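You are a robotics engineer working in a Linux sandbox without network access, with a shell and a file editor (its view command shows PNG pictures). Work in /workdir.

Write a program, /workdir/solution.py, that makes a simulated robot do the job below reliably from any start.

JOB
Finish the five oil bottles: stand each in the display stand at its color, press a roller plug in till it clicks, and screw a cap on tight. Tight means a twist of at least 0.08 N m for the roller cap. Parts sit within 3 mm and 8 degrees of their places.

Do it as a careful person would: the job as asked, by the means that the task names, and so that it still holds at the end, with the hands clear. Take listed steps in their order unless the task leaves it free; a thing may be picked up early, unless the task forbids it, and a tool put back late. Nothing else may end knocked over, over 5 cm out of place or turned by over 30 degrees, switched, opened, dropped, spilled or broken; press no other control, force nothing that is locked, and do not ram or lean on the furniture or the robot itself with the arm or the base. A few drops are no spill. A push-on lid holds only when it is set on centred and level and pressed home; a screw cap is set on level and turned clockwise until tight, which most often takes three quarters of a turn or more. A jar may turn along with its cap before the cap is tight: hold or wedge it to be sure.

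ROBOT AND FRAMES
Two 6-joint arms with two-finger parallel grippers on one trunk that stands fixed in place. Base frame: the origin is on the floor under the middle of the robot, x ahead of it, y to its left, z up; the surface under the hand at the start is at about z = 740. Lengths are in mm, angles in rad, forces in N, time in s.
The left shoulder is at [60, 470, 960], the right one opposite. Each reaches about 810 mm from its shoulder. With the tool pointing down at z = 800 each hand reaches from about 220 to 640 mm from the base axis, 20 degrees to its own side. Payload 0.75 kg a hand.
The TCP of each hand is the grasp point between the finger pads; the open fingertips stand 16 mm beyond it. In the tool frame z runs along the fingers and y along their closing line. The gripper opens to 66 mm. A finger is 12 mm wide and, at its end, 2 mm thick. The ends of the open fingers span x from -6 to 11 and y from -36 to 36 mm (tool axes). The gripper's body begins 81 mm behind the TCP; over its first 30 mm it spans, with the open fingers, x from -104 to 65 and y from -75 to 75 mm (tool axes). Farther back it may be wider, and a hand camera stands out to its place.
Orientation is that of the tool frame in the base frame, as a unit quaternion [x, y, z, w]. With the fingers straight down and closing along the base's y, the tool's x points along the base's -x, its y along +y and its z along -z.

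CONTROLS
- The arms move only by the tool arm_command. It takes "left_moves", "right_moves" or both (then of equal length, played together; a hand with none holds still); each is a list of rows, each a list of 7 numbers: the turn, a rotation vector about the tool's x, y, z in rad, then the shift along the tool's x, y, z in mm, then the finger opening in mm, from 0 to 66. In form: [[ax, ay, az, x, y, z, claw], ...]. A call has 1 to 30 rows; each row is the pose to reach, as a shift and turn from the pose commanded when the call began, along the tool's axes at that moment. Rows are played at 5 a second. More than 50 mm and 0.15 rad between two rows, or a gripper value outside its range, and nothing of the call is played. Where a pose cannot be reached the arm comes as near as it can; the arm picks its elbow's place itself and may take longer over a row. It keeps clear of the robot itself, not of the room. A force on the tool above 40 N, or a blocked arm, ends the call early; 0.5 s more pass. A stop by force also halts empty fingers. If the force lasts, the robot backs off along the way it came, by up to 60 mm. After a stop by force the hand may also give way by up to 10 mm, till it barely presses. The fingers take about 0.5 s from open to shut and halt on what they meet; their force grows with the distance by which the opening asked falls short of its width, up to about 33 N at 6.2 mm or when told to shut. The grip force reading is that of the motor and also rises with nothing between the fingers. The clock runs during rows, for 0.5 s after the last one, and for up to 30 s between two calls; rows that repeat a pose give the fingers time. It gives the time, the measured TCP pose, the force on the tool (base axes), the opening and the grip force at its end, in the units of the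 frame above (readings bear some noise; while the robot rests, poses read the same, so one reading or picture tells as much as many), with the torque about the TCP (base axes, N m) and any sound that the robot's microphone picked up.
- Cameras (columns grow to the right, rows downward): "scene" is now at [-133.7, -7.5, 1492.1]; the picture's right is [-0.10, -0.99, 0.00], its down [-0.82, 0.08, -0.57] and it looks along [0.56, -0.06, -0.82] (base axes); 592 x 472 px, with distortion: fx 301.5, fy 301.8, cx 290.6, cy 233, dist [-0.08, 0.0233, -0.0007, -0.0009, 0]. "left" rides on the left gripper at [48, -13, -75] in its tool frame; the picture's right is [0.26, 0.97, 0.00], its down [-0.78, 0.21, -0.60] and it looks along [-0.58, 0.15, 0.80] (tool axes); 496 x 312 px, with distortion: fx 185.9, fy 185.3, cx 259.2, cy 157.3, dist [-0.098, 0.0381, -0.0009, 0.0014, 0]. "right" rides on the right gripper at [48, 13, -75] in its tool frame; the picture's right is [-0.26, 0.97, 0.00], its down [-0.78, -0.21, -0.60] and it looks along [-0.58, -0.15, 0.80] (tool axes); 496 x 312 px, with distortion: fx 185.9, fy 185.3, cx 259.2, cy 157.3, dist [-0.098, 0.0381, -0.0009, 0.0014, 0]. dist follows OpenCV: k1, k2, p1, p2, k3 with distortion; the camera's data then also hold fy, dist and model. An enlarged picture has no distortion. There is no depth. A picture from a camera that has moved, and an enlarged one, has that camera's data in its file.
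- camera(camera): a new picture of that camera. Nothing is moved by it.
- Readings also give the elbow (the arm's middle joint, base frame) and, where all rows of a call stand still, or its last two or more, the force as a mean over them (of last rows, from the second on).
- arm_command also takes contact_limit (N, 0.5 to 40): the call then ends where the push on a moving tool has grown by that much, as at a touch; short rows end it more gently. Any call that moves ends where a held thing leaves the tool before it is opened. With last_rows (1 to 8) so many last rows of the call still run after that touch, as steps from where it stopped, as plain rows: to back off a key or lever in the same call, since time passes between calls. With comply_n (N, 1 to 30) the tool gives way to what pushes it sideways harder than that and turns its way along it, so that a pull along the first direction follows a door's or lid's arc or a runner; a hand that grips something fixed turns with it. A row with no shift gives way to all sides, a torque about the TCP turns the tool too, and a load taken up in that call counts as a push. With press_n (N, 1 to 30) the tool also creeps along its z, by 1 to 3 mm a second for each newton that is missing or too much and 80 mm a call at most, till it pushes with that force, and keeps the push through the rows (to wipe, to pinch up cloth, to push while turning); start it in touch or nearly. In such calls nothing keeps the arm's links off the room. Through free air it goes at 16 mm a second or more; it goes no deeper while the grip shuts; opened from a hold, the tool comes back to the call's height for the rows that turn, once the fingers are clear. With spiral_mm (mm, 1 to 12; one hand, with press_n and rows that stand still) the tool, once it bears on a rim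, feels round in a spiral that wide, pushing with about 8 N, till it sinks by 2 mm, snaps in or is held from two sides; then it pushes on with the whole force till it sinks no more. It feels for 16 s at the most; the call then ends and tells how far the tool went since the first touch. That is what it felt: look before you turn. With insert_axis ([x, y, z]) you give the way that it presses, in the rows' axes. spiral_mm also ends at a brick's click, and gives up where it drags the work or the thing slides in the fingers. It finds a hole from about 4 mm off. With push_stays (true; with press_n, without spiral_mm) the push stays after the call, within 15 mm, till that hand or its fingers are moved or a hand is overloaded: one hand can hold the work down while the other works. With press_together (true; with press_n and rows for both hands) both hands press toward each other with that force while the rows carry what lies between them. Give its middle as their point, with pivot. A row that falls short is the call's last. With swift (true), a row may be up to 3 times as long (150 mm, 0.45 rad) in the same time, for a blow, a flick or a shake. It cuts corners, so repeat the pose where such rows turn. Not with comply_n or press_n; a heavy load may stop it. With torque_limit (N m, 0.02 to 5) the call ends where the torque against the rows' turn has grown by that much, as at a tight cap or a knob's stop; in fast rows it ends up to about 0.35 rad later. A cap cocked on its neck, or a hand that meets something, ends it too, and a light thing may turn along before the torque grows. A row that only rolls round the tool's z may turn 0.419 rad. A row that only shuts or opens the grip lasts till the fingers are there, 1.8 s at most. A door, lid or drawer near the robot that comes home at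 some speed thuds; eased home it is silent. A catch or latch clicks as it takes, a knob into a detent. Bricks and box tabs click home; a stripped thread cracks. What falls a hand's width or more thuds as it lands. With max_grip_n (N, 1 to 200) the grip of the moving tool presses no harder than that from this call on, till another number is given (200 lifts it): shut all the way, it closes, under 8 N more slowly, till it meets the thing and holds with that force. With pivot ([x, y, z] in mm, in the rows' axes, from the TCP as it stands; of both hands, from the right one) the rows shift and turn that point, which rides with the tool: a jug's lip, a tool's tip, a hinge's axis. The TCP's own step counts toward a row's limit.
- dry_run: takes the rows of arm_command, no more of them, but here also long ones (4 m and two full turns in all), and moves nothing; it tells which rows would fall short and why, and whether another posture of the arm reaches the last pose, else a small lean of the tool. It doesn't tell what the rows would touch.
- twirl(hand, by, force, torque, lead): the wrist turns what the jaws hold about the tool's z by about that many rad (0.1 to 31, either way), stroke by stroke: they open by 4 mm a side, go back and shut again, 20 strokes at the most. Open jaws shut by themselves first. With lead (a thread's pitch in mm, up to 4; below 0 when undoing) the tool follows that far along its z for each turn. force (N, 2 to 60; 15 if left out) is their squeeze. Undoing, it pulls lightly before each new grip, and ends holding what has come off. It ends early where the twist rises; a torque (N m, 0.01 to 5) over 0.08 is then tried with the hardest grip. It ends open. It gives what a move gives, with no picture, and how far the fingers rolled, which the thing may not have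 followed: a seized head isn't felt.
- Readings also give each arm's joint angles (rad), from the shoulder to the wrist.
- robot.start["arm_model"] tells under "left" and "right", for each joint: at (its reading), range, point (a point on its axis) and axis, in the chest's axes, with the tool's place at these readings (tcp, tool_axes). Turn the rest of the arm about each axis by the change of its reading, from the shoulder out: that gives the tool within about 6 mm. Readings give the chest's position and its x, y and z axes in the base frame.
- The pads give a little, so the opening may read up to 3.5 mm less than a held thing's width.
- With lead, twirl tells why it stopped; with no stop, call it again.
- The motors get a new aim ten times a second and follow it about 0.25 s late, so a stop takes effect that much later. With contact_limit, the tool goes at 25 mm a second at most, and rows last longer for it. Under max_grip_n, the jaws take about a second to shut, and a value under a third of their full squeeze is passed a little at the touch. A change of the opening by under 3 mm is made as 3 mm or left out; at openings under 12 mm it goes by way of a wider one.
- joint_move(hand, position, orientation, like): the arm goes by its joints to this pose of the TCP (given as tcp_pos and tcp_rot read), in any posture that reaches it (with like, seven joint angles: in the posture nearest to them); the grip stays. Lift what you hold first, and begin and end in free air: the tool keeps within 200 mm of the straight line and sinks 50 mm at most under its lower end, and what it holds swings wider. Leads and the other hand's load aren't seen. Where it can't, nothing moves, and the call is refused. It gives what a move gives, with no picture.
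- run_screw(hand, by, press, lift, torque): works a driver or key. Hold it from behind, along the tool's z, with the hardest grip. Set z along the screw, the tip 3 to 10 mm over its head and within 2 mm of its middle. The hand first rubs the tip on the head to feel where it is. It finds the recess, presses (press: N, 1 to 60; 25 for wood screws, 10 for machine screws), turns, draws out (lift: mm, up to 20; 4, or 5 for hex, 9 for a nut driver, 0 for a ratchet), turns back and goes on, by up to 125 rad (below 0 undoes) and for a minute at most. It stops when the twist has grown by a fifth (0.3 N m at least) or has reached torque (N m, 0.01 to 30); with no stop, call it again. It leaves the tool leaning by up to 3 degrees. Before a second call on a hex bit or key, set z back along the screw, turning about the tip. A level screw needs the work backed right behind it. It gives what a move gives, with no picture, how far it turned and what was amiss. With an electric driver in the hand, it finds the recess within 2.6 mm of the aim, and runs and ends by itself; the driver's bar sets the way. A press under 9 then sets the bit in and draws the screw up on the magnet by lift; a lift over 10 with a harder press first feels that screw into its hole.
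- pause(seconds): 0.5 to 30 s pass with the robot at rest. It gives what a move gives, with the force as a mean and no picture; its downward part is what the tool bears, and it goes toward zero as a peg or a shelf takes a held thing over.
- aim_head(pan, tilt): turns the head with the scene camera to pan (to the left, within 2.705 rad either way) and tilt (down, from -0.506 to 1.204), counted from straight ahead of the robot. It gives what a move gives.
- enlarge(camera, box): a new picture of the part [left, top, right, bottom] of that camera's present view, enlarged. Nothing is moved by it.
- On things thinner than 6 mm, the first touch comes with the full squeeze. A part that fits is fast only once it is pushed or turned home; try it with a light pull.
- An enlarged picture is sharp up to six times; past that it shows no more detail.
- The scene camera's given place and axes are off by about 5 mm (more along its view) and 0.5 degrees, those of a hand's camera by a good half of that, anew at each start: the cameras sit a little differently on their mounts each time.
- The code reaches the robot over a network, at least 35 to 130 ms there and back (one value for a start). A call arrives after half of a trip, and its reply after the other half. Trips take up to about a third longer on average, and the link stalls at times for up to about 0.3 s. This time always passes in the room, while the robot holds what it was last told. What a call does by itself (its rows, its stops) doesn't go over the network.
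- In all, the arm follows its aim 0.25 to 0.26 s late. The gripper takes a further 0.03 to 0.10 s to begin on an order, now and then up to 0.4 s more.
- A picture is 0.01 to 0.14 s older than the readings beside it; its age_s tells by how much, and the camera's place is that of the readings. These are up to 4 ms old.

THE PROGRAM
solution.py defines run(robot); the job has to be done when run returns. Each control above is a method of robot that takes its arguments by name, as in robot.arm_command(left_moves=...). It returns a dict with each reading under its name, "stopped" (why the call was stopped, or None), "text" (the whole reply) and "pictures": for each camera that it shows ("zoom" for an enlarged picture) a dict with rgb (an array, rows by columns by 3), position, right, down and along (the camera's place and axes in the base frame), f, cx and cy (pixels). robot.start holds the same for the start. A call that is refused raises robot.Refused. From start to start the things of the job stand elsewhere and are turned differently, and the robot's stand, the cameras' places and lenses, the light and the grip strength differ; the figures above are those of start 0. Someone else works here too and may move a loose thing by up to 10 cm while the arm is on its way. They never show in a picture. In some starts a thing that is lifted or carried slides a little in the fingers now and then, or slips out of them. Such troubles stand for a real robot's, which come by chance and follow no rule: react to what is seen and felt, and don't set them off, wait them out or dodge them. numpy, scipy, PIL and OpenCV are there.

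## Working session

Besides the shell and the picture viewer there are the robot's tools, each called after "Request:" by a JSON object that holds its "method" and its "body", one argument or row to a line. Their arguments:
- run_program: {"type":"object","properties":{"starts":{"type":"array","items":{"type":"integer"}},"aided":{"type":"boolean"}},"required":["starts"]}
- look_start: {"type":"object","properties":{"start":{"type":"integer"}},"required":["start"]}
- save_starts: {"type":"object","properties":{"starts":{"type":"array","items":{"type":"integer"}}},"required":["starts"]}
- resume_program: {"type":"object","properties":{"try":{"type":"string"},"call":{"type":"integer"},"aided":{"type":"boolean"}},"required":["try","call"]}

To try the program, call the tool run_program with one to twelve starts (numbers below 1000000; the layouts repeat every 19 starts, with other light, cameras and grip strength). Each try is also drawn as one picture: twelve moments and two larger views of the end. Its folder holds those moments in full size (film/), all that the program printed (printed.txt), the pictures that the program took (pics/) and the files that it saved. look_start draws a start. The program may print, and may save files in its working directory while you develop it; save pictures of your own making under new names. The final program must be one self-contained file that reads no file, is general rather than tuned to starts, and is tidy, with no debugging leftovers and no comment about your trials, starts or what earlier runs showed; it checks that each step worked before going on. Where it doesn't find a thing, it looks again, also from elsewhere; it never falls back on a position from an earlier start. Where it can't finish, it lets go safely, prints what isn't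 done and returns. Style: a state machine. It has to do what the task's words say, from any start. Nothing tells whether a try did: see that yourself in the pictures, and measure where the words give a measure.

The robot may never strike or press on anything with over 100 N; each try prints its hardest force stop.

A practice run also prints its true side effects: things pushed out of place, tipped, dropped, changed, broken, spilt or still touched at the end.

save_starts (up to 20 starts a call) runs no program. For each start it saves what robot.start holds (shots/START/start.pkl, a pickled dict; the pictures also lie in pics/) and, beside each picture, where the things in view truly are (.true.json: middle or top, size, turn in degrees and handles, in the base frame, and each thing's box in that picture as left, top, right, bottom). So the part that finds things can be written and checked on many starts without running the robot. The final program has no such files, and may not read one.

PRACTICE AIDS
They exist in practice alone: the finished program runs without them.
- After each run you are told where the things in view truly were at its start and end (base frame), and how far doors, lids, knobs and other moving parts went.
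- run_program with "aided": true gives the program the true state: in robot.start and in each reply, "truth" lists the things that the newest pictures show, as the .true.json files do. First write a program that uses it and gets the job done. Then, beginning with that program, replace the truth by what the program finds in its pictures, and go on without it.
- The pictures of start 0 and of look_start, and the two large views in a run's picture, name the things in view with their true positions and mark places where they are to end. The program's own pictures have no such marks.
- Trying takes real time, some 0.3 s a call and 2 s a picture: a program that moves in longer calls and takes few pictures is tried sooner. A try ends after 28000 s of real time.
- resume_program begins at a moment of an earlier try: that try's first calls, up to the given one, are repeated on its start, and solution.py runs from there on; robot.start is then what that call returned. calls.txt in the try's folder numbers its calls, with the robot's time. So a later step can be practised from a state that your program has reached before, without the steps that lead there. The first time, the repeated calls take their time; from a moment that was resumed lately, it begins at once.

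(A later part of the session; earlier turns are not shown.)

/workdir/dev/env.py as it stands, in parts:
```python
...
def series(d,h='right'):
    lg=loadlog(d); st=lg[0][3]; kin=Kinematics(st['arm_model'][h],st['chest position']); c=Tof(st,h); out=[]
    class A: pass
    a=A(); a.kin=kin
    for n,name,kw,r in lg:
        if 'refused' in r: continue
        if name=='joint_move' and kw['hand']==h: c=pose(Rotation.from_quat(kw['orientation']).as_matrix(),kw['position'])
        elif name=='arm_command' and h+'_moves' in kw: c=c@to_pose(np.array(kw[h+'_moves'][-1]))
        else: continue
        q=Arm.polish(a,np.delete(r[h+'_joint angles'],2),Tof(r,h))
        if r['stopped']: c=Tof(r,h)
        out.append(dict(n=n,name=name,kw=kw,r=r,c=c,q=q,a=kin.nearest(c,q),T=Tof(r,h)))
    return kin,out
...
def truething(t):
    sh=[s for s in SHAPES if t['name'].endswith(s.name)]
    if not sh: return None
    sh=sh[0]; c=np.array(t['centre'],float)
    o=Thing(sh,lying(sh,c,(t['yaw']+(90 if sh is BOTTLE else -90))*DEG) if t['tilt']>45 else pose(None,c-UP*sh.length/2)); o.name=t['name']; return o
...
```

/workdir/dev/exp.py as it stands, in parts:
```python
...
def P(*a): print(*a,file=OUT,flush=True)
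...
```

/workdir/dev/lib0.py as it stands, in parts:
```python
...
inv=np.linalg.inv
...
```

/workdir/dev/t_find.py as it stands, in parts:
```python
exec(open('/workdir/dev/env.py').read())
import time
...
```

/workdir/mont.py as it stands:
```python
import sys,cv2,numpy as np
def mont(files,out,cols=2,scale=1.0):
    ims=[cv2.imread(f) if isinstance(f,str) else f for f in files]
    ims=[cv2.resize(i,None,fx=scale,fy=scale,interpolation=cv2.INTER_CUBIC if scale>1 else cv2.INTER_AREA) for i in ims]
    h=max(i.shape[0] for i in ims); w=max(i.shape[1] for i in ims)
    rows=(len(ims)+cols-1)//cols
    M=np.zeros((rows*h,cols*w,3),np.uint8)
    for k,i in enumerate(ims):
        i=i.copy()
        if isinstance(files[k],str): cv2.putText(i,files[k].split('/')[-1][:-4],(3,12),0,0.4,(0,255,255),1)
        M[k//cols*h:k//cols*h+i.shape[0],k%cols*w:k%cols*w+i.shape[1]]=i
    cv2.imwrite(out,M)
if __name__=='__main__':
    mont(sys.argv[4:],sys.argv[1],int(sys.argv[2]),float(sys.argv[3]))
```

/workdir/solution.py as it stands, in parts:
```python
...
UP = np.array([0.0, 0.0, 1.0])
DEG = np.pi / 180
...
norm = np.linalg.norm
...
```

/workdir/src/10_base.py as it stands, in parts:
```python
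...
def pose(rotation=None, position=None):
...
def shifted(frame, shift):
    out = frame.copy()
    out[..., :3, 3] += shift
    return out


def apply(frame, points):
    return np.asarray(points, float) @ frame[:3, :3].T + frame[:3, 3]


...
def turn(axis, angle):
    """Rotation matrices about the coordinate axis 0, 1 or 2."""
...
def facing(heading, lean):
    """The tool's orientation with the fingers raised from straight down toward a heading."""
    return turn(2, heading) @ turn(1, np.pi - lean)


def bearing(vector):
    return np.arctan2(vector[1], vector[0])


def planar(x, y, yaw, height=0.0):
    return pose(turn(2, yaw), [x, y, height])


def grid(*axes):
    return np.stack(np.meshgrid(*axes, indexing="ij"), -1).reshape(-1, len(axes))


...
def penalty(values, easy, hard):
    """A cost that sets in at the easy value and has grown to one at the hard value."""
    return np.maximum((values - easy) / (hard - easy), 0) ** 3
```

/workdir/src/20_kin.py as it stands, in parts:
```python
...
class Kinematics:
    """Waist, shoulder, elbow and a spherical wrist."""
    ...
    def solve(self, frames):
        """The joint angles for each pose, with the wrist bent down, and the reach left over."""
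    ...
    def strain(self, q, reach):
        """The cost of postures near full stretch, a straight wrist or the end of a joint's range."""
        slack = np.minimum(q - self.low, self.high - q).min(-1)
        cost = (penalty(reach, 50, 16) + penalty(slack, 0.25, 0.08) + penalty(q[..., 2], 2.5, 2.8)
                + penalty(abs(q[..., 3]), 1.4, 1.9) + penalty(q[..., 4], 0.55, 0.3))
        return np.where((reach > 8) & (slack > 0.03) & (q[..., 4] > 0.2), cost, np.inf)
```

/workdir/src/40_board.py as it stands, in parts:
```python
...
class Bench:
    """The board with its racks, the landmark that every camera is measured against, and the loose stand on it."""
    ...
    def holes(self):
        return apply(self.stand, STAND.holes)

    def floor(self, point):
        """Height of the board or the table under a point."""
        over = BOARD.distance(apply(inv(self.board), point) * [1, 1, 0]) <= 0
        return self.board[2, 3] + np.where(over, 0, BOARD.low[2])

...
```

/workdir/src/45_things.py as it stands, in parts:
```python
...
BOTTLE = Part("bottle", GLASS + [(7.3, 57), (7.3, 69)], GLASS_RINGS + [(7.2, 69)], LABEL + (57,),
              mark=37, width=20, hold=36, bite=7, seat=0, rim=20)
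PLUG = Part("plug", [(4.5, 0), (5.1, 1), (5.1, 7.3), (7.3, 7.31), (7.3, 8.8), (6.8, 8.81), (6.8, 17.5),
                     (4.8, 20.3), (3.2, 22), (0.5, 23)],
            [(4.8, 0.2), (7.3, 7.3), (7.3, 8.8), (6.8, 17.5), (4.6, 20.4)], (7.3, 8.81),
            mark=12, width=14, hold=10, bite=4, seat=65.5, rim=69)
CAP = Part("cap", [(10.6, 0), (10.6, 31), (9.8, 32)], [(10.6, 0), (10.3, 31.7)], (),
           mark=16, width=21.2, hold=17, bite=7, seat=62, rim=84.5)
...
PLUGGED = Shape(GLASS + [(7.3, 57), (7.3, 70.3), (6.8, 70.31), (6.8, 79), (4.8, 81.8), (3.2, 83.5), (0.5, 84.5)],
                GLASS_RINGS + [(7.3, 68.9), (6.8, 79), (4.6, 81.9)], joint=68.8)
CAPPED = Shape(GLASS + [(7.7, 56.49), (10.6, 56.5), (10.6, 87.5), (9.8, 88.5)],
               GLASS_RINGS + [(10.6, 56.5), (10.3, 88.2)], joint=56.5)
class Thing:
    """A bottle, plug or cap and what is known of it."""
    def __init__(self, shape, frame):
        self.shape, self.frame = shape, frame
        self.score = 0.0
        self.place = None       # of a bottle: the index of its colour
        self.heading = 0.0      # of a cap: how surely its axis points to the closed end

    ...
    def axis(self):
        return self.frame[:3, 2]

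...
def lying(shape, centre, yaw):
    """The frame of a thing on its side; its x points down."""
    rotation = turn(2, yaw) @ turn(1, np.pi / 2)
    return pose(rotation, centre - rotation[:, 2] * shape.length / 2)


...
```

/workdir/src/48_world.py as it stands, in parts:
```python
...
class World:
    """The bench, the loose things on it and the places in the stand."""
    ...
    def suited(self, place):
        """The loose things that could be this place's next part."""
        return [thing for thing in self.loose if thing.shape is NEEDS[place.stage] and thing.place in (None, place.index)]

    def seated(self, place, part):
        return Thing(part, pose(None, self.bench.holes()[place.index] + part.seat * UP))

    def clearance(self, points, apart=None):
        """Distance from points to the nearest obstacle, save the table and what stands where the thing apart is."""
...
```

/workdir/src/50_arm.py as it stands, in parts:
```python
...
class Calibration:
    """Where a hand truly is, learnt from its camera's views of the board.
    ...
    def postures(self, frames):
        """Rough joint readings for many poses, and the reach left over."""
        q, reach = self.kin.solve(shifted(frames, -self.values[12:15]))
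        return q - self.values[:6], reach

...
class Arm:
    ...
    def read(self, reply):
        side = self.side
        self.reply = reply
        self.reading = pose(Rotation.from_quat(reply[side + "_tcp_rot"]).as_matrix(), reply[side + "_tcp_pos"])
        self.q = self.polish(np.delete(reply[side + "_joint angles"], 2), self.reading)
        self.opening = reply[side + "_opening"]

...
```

```bash
cd /workdir && cat > src/60_plan.py <<'E'


# ---------------------------------------------------------------- planning

SPIN_STEP = 10 * DEG
SPINS = np.array([pose(rotation) for rotation in turn(2, np.arange(36) * SPIN_STEP)])
LEANS = np.array([0, 12, 24, 32, 40, 46, 51, 56, 61, 66]) * DEG
OTHER_LEANS = np.array([78, 90, 105, 120, 130, -50, -62, -76, -90]) * DEG
GAPS, GAP_COSTS = np.array([7.0, 4.5, 3.0, 1.7]), np.array([0.0, 0.04, 0.2, 0.7])
TOO_COSTLY = 15.0

Way = namedtuple("Way", "cost arm frame opening")
Move = namedtuple("Move", "cost thing place take shelf")


def side_grip(part, lean):
    """The tool's pose in a part's frame: leaning from its axis, with the camera toward its lower end."""
    height = part.hold + part.bite * abs(np.cos(lean)) + 5.5 * abs(np.sin(lean))
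    return pose(facing(0, lean), height * UP) @ pose(None, part.bite * UP - FINGERTIP)


def all_grips(part):
    """The grips in which a part can be fitted come first; the others only serve to lay it elsewhere."""
    grips = [side_grip(part, lean) for lean in np.r_[LEANS, OTHER_LEANS]]
    if part is not BOTTLE:
        grips += [pose(facing(0, np.pi / 2) @ turn(2, roll), part.length / 2 * UP) @ pose(None, part.bite * UP - FINGERTIP)
                  for roll in (np.pi / 2, -np.pi / 2)]
    return np.array(grips)


def span(thing, frames):
    """A thing's width between the fingers."""
    return np.where(abs(frames[..., :3, 1] @ thing.axis) > 0.7, thing.shape.length, thing.shape.width)


class Ways:
    """What it costs each arm to be at a thing, for each grip and each turn about the thing's axis."""

    def __init__(self, world, arms, thing, grips, lift=True):
        self.arms, self.thing = arms, thing
        self.frames = thing.frame @ SPINS @ grips[:, None]
        self.cost = np.full((len(arms),) + self.frames.shape[:2], np.inf)
        self.gaps = np.zeros(self.frames.shape[:2] + (2,))
        usable = (abs(self.frames[..., 2, 1]) < 0.45) & (self.frames[..., 2, 2] < -0.3)
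        rise = (SAFE_HEIGHT - apply(thing.frame, thing.shape.skin)[:, 2].min()) * UP
        for cost, arm in zip(self.cost, arms):
            cost[usable] = np.max([arm.kin.strain(*arm.cal.postures(shifted(self.frames[usable], shift)))
                                   for shift in (0, rise * lift)], 0)
        usable = self.cost.min(0) < TOO_COSTLY
        frames = self.frames[usable]

        def crowding(points, easy, hard, pardon):
            points = points @ np.swapaxes(frames[:, :3, :3], 1, 2) + frames[:, None, :3, 3]
            free = np.minimum(world.clearance(points, thing), points[..., 2] - world.bench.floor(points) + pardon)
            return penalty(free.min(-1), easy, hard)

        reach = (span(thing, frames) / 2 + GAPS[:, None])[..., None, None] * [0, 1, 0]
        fingers = np.array([crowding((FINGER + reach) * [1, side, 1], 4, 1, 3.5) for side in (1, -1)]) + GAP_COSTS[:, None]
        if thing.upright:
            fingers[:] = fingers.mean(0)
        self.gaps[usable] = GAPS[fingers.argmin(1)].T
        self.cost[:, usable] += (fingers.min(1).sum(0) + crowding(HAND, 16, 7, 0)
                                 + 4 * frames[:, 2, 1] ** 2 + 0.25 * (1 + frames[:, 2, 2]))

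    def best(self, arm=0, grip=0):
        spin = self.cost[arm, grip].argmin()
        frame, (first, second) = self.frames[grip, spin], self.gaps[grip, spin]
        return Way(self.cost[arm, grip, spin], self.arms[arm], frame @ pose(None, [0, (first - second) / 2, 0]),
                   float(span(self.thing, frame) + first + second))


class Planner:
    def __init__(self, world, arms):
        self.world, self.arms = world, arms

    def remoteness(self, place):
        """Far holes are served first, since a hand must lean over the nearer ones to reach them."""
        return min(norm(self.world.bench.holes()[place.index] - arm.kin.shoulder) for arm in self.arms)

    def shelves(self, part):
        """Poses on free spots of the board in which a part can be put down for a new grip."""
        spots = apply(self.world.bench.board, grid(np.arange(-100, 101, 20), np.arange(-280, 281, 20), [0]))
        crowding = penalty(self.world.clearance(spots + 8 * UP), 60, 30)
        left, right = (((norm(spots - arm.kin.shoulder, axis=1) - 500) / 200) ** 2 for arm in self.arms)
        for index in {np.argmin(crowding + stretch) for stretch in (left, right, np.maximum(left, right))}:
            if part is not PLUG:
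                yield Thing(part, pose(None, spots[index]))
            for yaw in np.arange(0, 360, 30) * DEG:
                yield Thing(part, lying(part, spots[index] + part.width / 2 * UP, yaw))

    def move(self, pairs):
        """The cheapest move for one of the (thing, place) pairs: to its place, or to a shelf on the way."""
        part = pairs[0][0].shape
        grips = all_grips(part)
        fitting = np.r_[penalty(LEANS, 34 * DEG, 14 * DEG) + penalty(LEANS, 52 * DEG, 68 * DEG),
                        np.full(len(grips) - len(LEANS), np.inf)]

        def ways(thing):
            return Ways(self.world, self.arms, thing, grips)

        takes = {thing: ways(thing) for thing, _ in pairs}
        fits = {place: ways(self.world.seated(place, part)).cost.min(2) + fitting for place in {place for _, place in pairs}}

        def option(thing, place, shelf, onward):
            cost = takes[thing].cost.min(2) + onward
            take = takes[thing].best(*np.unravel_index(cost.argmin(), cost.shape))
            return Move(cost.min() + thing.misses, thing, place, take, shelf)

        moves = [option(thing, place, None, fits[place]) for thing, place in pairs]
        if min(move.cost for move in moves) > 1.2:
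            for shelf in self.shelves(part):
                there = ways(shelf).cost.min(2)
                moves += [option(thing, place, shelf, there + 1 + (there + fits[place]).min()) for thing, place in pairs]
        return min(moves, key=lambda move: move.cost - self.remoteness(move.place) / 50)

    def put(self, arm, goals):
        """The best of some goals for what an arm holds, and the way to be there."""
        grip = inv(arm.load.frame)[None]
        return min(((goal, Ways(self.world, [arm], goal, grip).best()) for goal in goals), key=lambda pair: pair[1].cost)

    def sweep(self, thing, steps, preferred):
        """The way to grip a seated thing that lets the hand go clockwise round it, and by what angle."""
        ways = Ways(self.world, self.arms, thing, all_grips(thing.shape)[:len(LEANS)], lift=False)
        worst = np.maximum.accumulate([np.roll(ways.cost, k, 2) for k in range(max(steps) + 1)])
        change = np.array([0.2 * (arm is not preferred) for arm in self.arms])[:, None, None]
        cost = np.array([worst[count] + change + 6 / (count + 1) for count in steps])
        index, arm, grip, spin = np.unravel_index(cost.argmin(), cost.shape)
        gap = ways.gaps[grip, spin - np.arange(steps[index] + 1)].min()
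        return Way(cost.min(), self.arms[arm], ways.frames[grip, spin], thing.shape.width + 2 * gap), steps[index] * SPIN_STEP
E
sed -i 's/        self.score = 0.0$/        self.score, self.misses = 0.0, 0/' src/45_things.py
cat > dev/t_plan.py <<'E'
exec(open('/workdir/dev/env.py').read())
import time
class FA:
    def __init__(s,st,side):
        s.side=side; s.kin=Kinematics(st['arm_model'][side],st['chest position']); s.cal=Calibration(s.kin,np.eye(4))
NAMES=['juniper','lemon','rose','mint','lavender']
def layout(s,rng):
    st=pickle.load(open(f'/workdir/shots/{s}/start.pkl','rb')); T={}
    for f in glob.glob(f'/workdir/shots/{s}/pics/*.true.json'):
        d=json.load(open(f)); d=d if isinstance(d,list) else d['things']
        for t in d: T[(t['name'],tuple(round(x/8) for x in t['centre']))]=t
    c=[np.array(t['centre'])-([45,0,0] if 'stand' in t['name'] else 0) for t in T.values() if 'board' in t['name'] or 'stand' in t['name']][0]
    w=World(Bench(planar(c[0],c[1],0,749)),[0]*5)
    for t in map(truething,T.values()):
        if t:
            if t.shape is BOTTLE: t.place=NAMES.index(t.name.split()[0])
            if not t.upright and rng.random()<.5: t.frame=t.frame@pose(turn(0,np.pi),t.shape.length*UP)
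            w.loose.append(t)
    return w,[FA(st,'left'),FA(st,'right')]
if __name__=='__main__':
  for s in map(int,sys.argv[1:]):
    w,arms=layout(s,np.random.default_rng(s)); P=Planner(w,arms); t0=time.time(); out=[]
    for part,stage,sh in ((BOTTLE,STANDING,BOTTLE),(PLUG,PLUG_HOME,PLUGGED),(CAP,TIGHT,CAPPED)):
        while True:
            places=sorted([p for p in w.places if NEEDS[p.stage] is part],key=P.remoteness,reverse=True)
            if not places: break
            pairs=[(t,p) for p in places[:5 if part is BOTTLE else 1] for t in w.suited(p)]
            p=places[0]
            if pairs:
                m=P.move(pairs); p=m.place
                th=np.degrees(np.arccos(-m.take.frame[:3,2]@m.thing.axis))
                out.append('%s%s%d:%.1f%s'%(m.take.arm.side[0],'E' if span(m.thing,m.take.frame)>22 else '',round(th),m.cost,'>' if m.shelf else '@%d'%p.index))
                if m.shelf and m.cost<99: m.thing.frame=m.shelf.frame; continue
                w.loose.remove(m.thing)
            p.stage=stage; p.bottle=Thing(sh,w.seated(p,BOTTLE).frame)
        out.append('\n     ')
    print(s,*out[:-1],'%.0fs'%(time.time()-t0),flush=True)
E
export OMP_NUM_THREADS=1; (python3 dev/t_plan.py 0 2 4 6 8 10 12 14 16 18 > /tmp/p1 2>&1 &  python3 dev/t_plan.py 1 3 5 7 9 11 13 15 17 > /tmp/p2 2>&1; wait); cat /tmp/p1 /tmp/p2
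```

```text
Traceback (most recent call last):
  File "/workdir/dev/t_plan.py", line 22, in <module>
    w,arms=layout(s,np.random.default_rng(s)); P=Planner(w,arms); t0=time.time(); out=[]
           ~~~~~~^^^^^^^^^^^^^^^^^^^^^^^^^^^^
  File "/workdir/dev/t_plan.py", line 14, in layout
    for t in map(truething,T.values()):
             ~~~^^^^^^^^^^^^^^^^^^^^^^
  File "<string>", line 29, in truething
NameError: name 'SHAPES' is not defined
Traceback (most recent call last):
  File "/workdir/dev/t_plan.py", line 22, in <module>
    w,arms=layout(s,np.random.default_rng(s)); P=Planner(w,arms); t0=time.time(); out=[]
           ~~~~~~^^^^^^^^^^^^^^^^^^^^^^^^^^^^
  File "/workdir/dev/t_plan.py", line 14, in layout
    for t in map(truething,T.values()):
             ~~~^^^^^^^^^^^^^^^^^^^^^^
  File "<string>", line 29, in truething
NameError: name 'SHAPES' is not defined
```

```bash
cd /workdir && sed -i 's/in SHAPES/in PARTS/' dev/env.py; cat > tp.sh <<'E'
cd /workdir; export OMP_NUM_THREADS=1; (python3 dev/t_plan.py 0 2 4 6 8 10 12 14 16 18 > /tmp/p1 2>&1 &  python3 dev/t_plan.py 1 3 5 7 9 11 13 15 17 > /tmp/p2 2>&1; wait); cat /tmp/p1 /tmp/p2
E
bash tp.sh
```

```text
0 r46:0.2@2 l40:0.1@3 l61:1.1@4 l24:1.2> r40:0.1@1 l120:1.2> r56:0.2@0 
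      r56:0.2@2 r61:1.0@3 r56:0.7@1 rE90:1.2> l51:0.1@4 r90:2.1> r51:0.1@0 
      r46:0.2@2 r61:0.7@3 r90:1.1> r46:0.1@1 rE90:1.2> l46:0.1@4 rE90:2.3> r46:0.1@0 11s
2 l32:0.1@4 l40:0.1@3 r32:0.1@2 r32:0.1@0 l66:1.2> r56:0.2@1 
      r51:0.1@4 r56:0.7@3 r90:1.1> r51:0.1@2 rE90:1.2> r51:0.1@1 
      r32:0.1@4 r32:0.1@3 r51:0.2@2 r90:1.1> r46:0.1@1 rE90:1.1> r46:0.1@0 15s
4 l32:0.1@4 r32:0.1@2 l61:1.2@3 r32:0.1@1 r40:0.6@0 
      r32:0.2@4 r61:0.8@3 r90:1.2> r56:0.2@2 rE90:1.2> r56:0.2@1 rE90:1.2> r56:0.2@0 
      r32:0.1@4 r32:0.1@3 r32:0.1@2 r61:0.6@1 r90:1.2> r56:0.2@0 15s
6 r40:0.1@2 l32:0.1@3 l32:0.1@4 l56:0.6@1 r40:0.2@0 
      r61:0.3@2 r61:0.3@3 r90:1.1> r51:0.1@1 rE90:2.1> l51:0.2@4 r90:5.7> r51:0.1@0 
      r32:0.1@2 r51:0.3@3 r90:1.1> r46:0.1@1 rE90:1.2> l56:0.2@4 rE90:1.2> r46:0.1@0 13s
8 r32:0.1@4 r32:0.1@2 l51:0.7@3 r32:0.1@1 r90:1.4> r46:0.1@0 
      r51:0.1@4 r32:0.2@3 r32:0.2@2 rE90:1.1> r51:0.1@1 
      r32:0.1@4 r51:0.1@3 r90:1.1> r46:0.1@2 rE90:1.1> r46:0.1@1 r90:1.1> r46:0.1@0 13s
10 l56:0.2@2 l46:0.2@1 l32:0.1@4 l51:1.0@0 l56:0.2@3 
      r32:0.2@2 r32:0.2@3 r56:0.2@1 r90:1.2> r51:0.2@4 rE90:1.1> r51:0.1@0 
      r51:0.1@2 r56:0.2@3 r61:0.4@1 r61:0.5@4 r66:0.8@0 9s
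12 r32:0.1@4 r32:0.1@2 r40:0.1@1 r32:0.1@0 l50:1.2> r32:0.1@3 
      r61:0.3@4 r90:1.1> r51:0.1@3 rE90:5.4> r51:0.1@2 r90:5.8> r51:0.1@1 rE90:6.3> r51:0.1@0 
      r46:0.1@4 rE90:1.1> r46:0.1@3 r90:1.1> r46:0.1@2 rE90:1.1> r46:0.1@1 rE90:1.2> r46:0.1@0 17s
14 l40:0.1@4 l56:0.5@3 r40:0.1@2 r46:0.3@1 r40:0.2@0 
      r46:0.2@3 r51:0.4@4 r61:0.3@2 r66:1.2@1 r90:1.1> r51:0.1@0 
      r46:0.2@3 r61:0.5@4 r40:0.1@2 r90:1.1> r46:0.1@1 rE90:1.2> r46:0.1@0 8s
16 l40:0.1@3 r32:0.1@2 r32:0.1@0 l90:1.1> l46:0.1@4 l66:1.2> r46:0.1@1 
      r51:0.1@3 r46:0.2@4 r56:0.3@2 r61:1.1@1 r90:1.1> r51:0.1@0 
      r32:0.1@3 r46:0.2@4 r32:0.1@2 r90:1.1> r46:0.1@1 rE90:1.2> r46:0.1@0 10s
18 r46:0.2@2 l51:0.2@3 l32:0.1@4 r46:0.2@0 l24:1.2> r40:0.1@1 
      r51:0.2@2 r51:0.5@3 r61:0.5@1 rE90:1.2> l51:0.1@4 rE90:1.2> r51:0.1@0 
      r46:0.2@2 r61:0.6@3 r40:0.1@1 rE90:1.2> l46:0.1@4 r51:0.5@0 8s
1 l32:0.1@2 l32:0.1@3 l46:0.2@1 l32:0.1@4 l51:1.0@0 
      r51:0.2@2 r90:1.1> r51:0.1@3 rE90:1.2> r51:0.1@1 lE90:1.6> l51:0.1@4 r51:5.6@0 
      r32:0.1@2 r32:0.1@3 r51:0.1@1 r61:0.4@4 rE90:1.1> r46:0.1@0 13s
3 l32:0.1@3 l32:0.1@4 r32:0.1@2 r32:0.1@1 r32:0.1@0 
      r32:0.2@3 r32:0.2@4 r56:0.7@2 r90:1.7> r61:0.3@1 
      r32:0.1@3 r46:0.1@4 r46:0.1@2 r51:0.1@1 r90:1.1> r46:0.1@0 10s
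5 r32:0.1@4 r46:0.3@3 r32:0.1@2 r32:0.1@1 r32:0.1@0 
      r56:0.3@4 rE90:1.1> r51:0.1@3 rE90:1.2> r51:0.1@2 r90:1.3> r51:0.1@1 
      r46:0.1@4 r51:0.1@3 r51:0.1@2 r90:1.1> r46:0.1@1 r90:1.1> r46:0.1@0 14s
7 l32:0.1@4 l51:0.2@3 r32:0.1@2 r32:0.1@0 l120:1.4> r61:0.3@1 
      r32:0.2@4 r61:0.4@3 r61:0.4@2 r90:1.1> r51:0.1@1 rE90:6.3> r51:0.1@0 
      r51:0.1@4 r56:0.6@3 r90:1.1> r46:0.1@2 rE90:1.1> r46:0.1@1 rE90:1.1> r46:0.1@0 14s
9 l32:0.1@3 l32:0.1@4 r32:0.1@2 r40:0.1@1 r32:0.1@0 
      r32:0.2@3 r32:0.2@4 rE90:1.3> l61:0.3@2 rE90:1.3> r61:0.3@1 r105:1.4> r61:0.3@0 
      r56:0.2@3 r56:0.2@4 r51:0.1@2 r56:0.3@1 rE90:1.1> r46:0.1@0 13s
11 l40:0.1@3 r32:0.1@2 r40:0.2@0 l90:1.1> l46:0.1@4 l24:1.1> r32:0.1@1 
      r32:0.2@3 r56:0.2@4 r90:1.1> r51:0.1@2 r90:1.1> r51:0.1@1 r90:1.2> r51:0.1@0 
      r32:0.1@3 r51:0.2@4 r32:0.1@2 r32:0.1@1 r61:0.8@0 12s
13 l32:0.1@2 l46:0.2@1 l61:0.3@3 l32:0.1@4 r32:0.1@0 
      r32:0.2@2 r90:1.1> r51:0.1@3 rE90:1.1> r51:0.1@1 r90:1.2> r51:0.2@4 r90:1.2> r51:0.1@0 
      r32:0.1@2 r32:0.1@3 r32:0.1@1 r46:0.2@4 rE90:1.2> r46:0.1@0 14s
15 l32:0.1@3 r32:0.1@2 r32:0.1@0 l56:0.2@4 l120:1.5> l56:0.4@1 
      r32:0.2@3 r32:0.2@4 r56:0.2@2 r90:1.1> r51:0.1@1 
      r32:0.1@3 r46:0.1@4 r51:0.1@2 r56:0.2@1 r105:1.3> r46:0.1@0 11s
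17 r32:0.1@2 r40:0.1@1 r40:0.1@0 l90:1.1> l46:0.1@3 l90:1.1> l46:0.1@4 
      r90:1.1> r51:0.1@3 r90:1.1> r51:0.1@4 rE90:1.2> r51:0.1@2 r76:1.2> r51:0.1@1 r90:2.3> r51:0.1@0 
      r32:0.1@3 r90:1.1> r46:0.1@4 rE90:1.1> r46:0.1@2 rE90:1.2> r46:0.1@1 rE90:1.2> r51:0.1@0 22s
```

```bash
cd /workdir && cat > /tmp/a.py <<'E'
__name__='x'
exec(open('/workdir/dev/t_plan.py').read())
np.set_printoptions(precision=1)
w,arms=layout(1,np.random.default_rng(1)); w.loose=[]
G=all_grips(PLUG)
for yaw in range(0,360,30):
    W=Ways(w,arms[1:],Thing(PLUG,lying(PLUG,np.array([450,-230,756.]),yaw*DEG)),G)
    print(yaw,W.cost.min(2)[0,5:],arms[1].kin.solve(W.frames[7,0]))
ims=[]
for s in range(19):
    w,arms=layout(s,np.random.default_rng(s))
    for t in w.loose:
        W=Ways(w,arms,t,all_grips(t.shape)); c=W.cost.min((0,2))
        if c[:19].min()>.9:
            print(s,t.shape.name,t.centre,apply(inv(w.bench.board),t.centre),round(bearing(t.axis)/DEG),'side %.1f end %.1f'%(c[:19].min(),c[19:].min() if len(c)>19 else 99))
E
python3 /tmp/a.py
```

```text
0 [6.3 1.5 0.4 0.  0.  0.  0.  0.  0.4 0.3 1.4 0.  0.  0.  0.  0. ] (array([0.4, 1.1, 0.9, 0.2, 1.7, 0.4]), np.float64(36.29611970734095))
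30 [inf inf 2.  0.2 0.  0.  0.  0.  2.4 5.5 inf 2.7 1.4 0.8 0.  0. ] (array([0.5, 1.2, 0.7, 0. , 1.8, 0. ]), np.float64(21.54738761698104))
60 [ inf 25.5  2.2  0.   0.   0.   0.   0.   0.5  0.6  5.1  0.   0.   0.   0.   0. ] (array([ 0.7,  1.1,  0.9, -0.2,  1.7, -0.4]), np.float64(33.48082651157665))
90 [14.6  8.8  1.7  0.   0.   0.   0.   0.   0.   0.1  2.5  0.   0.   0.   0.   0. ] (array([ 0.8,  0.9,  1.2, -0.4,  1.5, -0.7]), np.float64(70.42380863734411))
120 [7.8 0.7 0.  0.  0.  0.  0.  0.  0.  0.1 0.1 0.  0.  0.  0.  inf] (array([ 0.8,  0.8,  1.5, -0.6,  1.1, -0.9]), np.float64(126.68363198154282))
150 [1.5 0.1 0.  0.  0.  0.  0.  0.  0.  0.1 0.1 0.  0.  0.  0.  0. ] (array([ 0.8,  0.6,  1.8, -0.9,  0.8, -1.1]), np.float64(191.53173760504933))
180 [0.9 0.3 0.3 0.4 0.2 0.  0.  0.  0.  0.8 0.3 0.4 0.  0.  0.  0. ] (array([ 0.7,  0.5,  2.1, -1.4,  0.4, -1.1]), np.float64(247.5428313812169))
210 [13.7  5.4  3.   2.3  1.5  0.3  0.8  1.4  2.6  inf  5.9  2.2  0.   0.   0.   0. ] (array([ 0.6,  0.5,  2.2, -3. ,  0.1, -0.2]), np.float64(272.13170402315086))
240 [1.2 0.6 0.5 0.5 0.4 0.  0.  0.  0.  3.4 0.6 0.4 0.  0.  0.  0. ] (array([0.4, 0.5, 2.1, 1.5, 0.4, 1.1]), np.float64(252.05699744700576))
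270 [0.1 0.1 0.  0.  0.  0.  0.  0.  0.  2.4 0.1 0.  0.  0.  0.  0. ] (array([0.3, 0.6, 1.9, 1. , 0.7, 1.1]), np.float64(198.30651972825922))
300 [0.1 0.1 0.  0.  0.  0.  0.  0.  0.  0.1 0.1 0.  0.  0.  inf 0. ] (array([0.3, 0.8, 1.6, 0.7, 1.1, 0.9]), np.float64(133.4403079251942))
330 [0.2 0.1 0.  0.  0.  0.  0.  0.  0.  0.1 0.1 0.  0.  0.  0.  0. ] (array([0.3, 0.9, 1.2, 0.4, 1.4, 0.7]), np.float64(75.64910447143382))
0 cap [ 659. -132.  759.] [ 122. -122.   10.] -26 side 5.6 end 2.2
0 cap [ 661. -201.  759.] [ 124. -191.   10.] -55 side 3.5 end 0.1
1 plug [370. -64. 756.] [-67. -54.   7.] -155 side 2.2 end 1.0
1 plug [ 327. -191.  756.] [-110. -181.    7.] -111 side 5.5 end 6.0
4 plug [ 224. -180.  756.] [-113.  -70.    7.] -108 side 4.0 end 0.0
6 plug [333. -85. 747.] [-154.  -75.   -2.] -48 side 1.3 end 0.9
6 plug [ 431. -226.  756.] [ -56. -216.    7.] -136 side 4.5 end 6.0
7 plug [ 329. -393.  756.] [-108. -283.    7.] 85 side 12.7 end 5.1
8 cap [ 434. -326.  759.] [ -53. -216.   10.] 91 side 2.4 end 0.0
9 plug [ 323. -125.  756.] [-64. -65.   7.] 123 side 8.1 end 0.0
10 plug [324. -76. 756.] [-113.  -66.    7.] 56 side 1.2 end 0.0
12 plug [ 425. -318.  756.] [ -62. -158.    7.] 82 side 12.4 end 4.2
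12 plug [ 430. -380.  756.] [ -57. -220.    7.] -124 side 7.4 end 5.1
12 plug [ 431. -412.  756.] [ -56. -252.    7.] 134 side 4.7 end 6.0
17 plug [ 384. -284.  756.] [ -53. -224.    7.] -149 side 1.1 end 2.3
```

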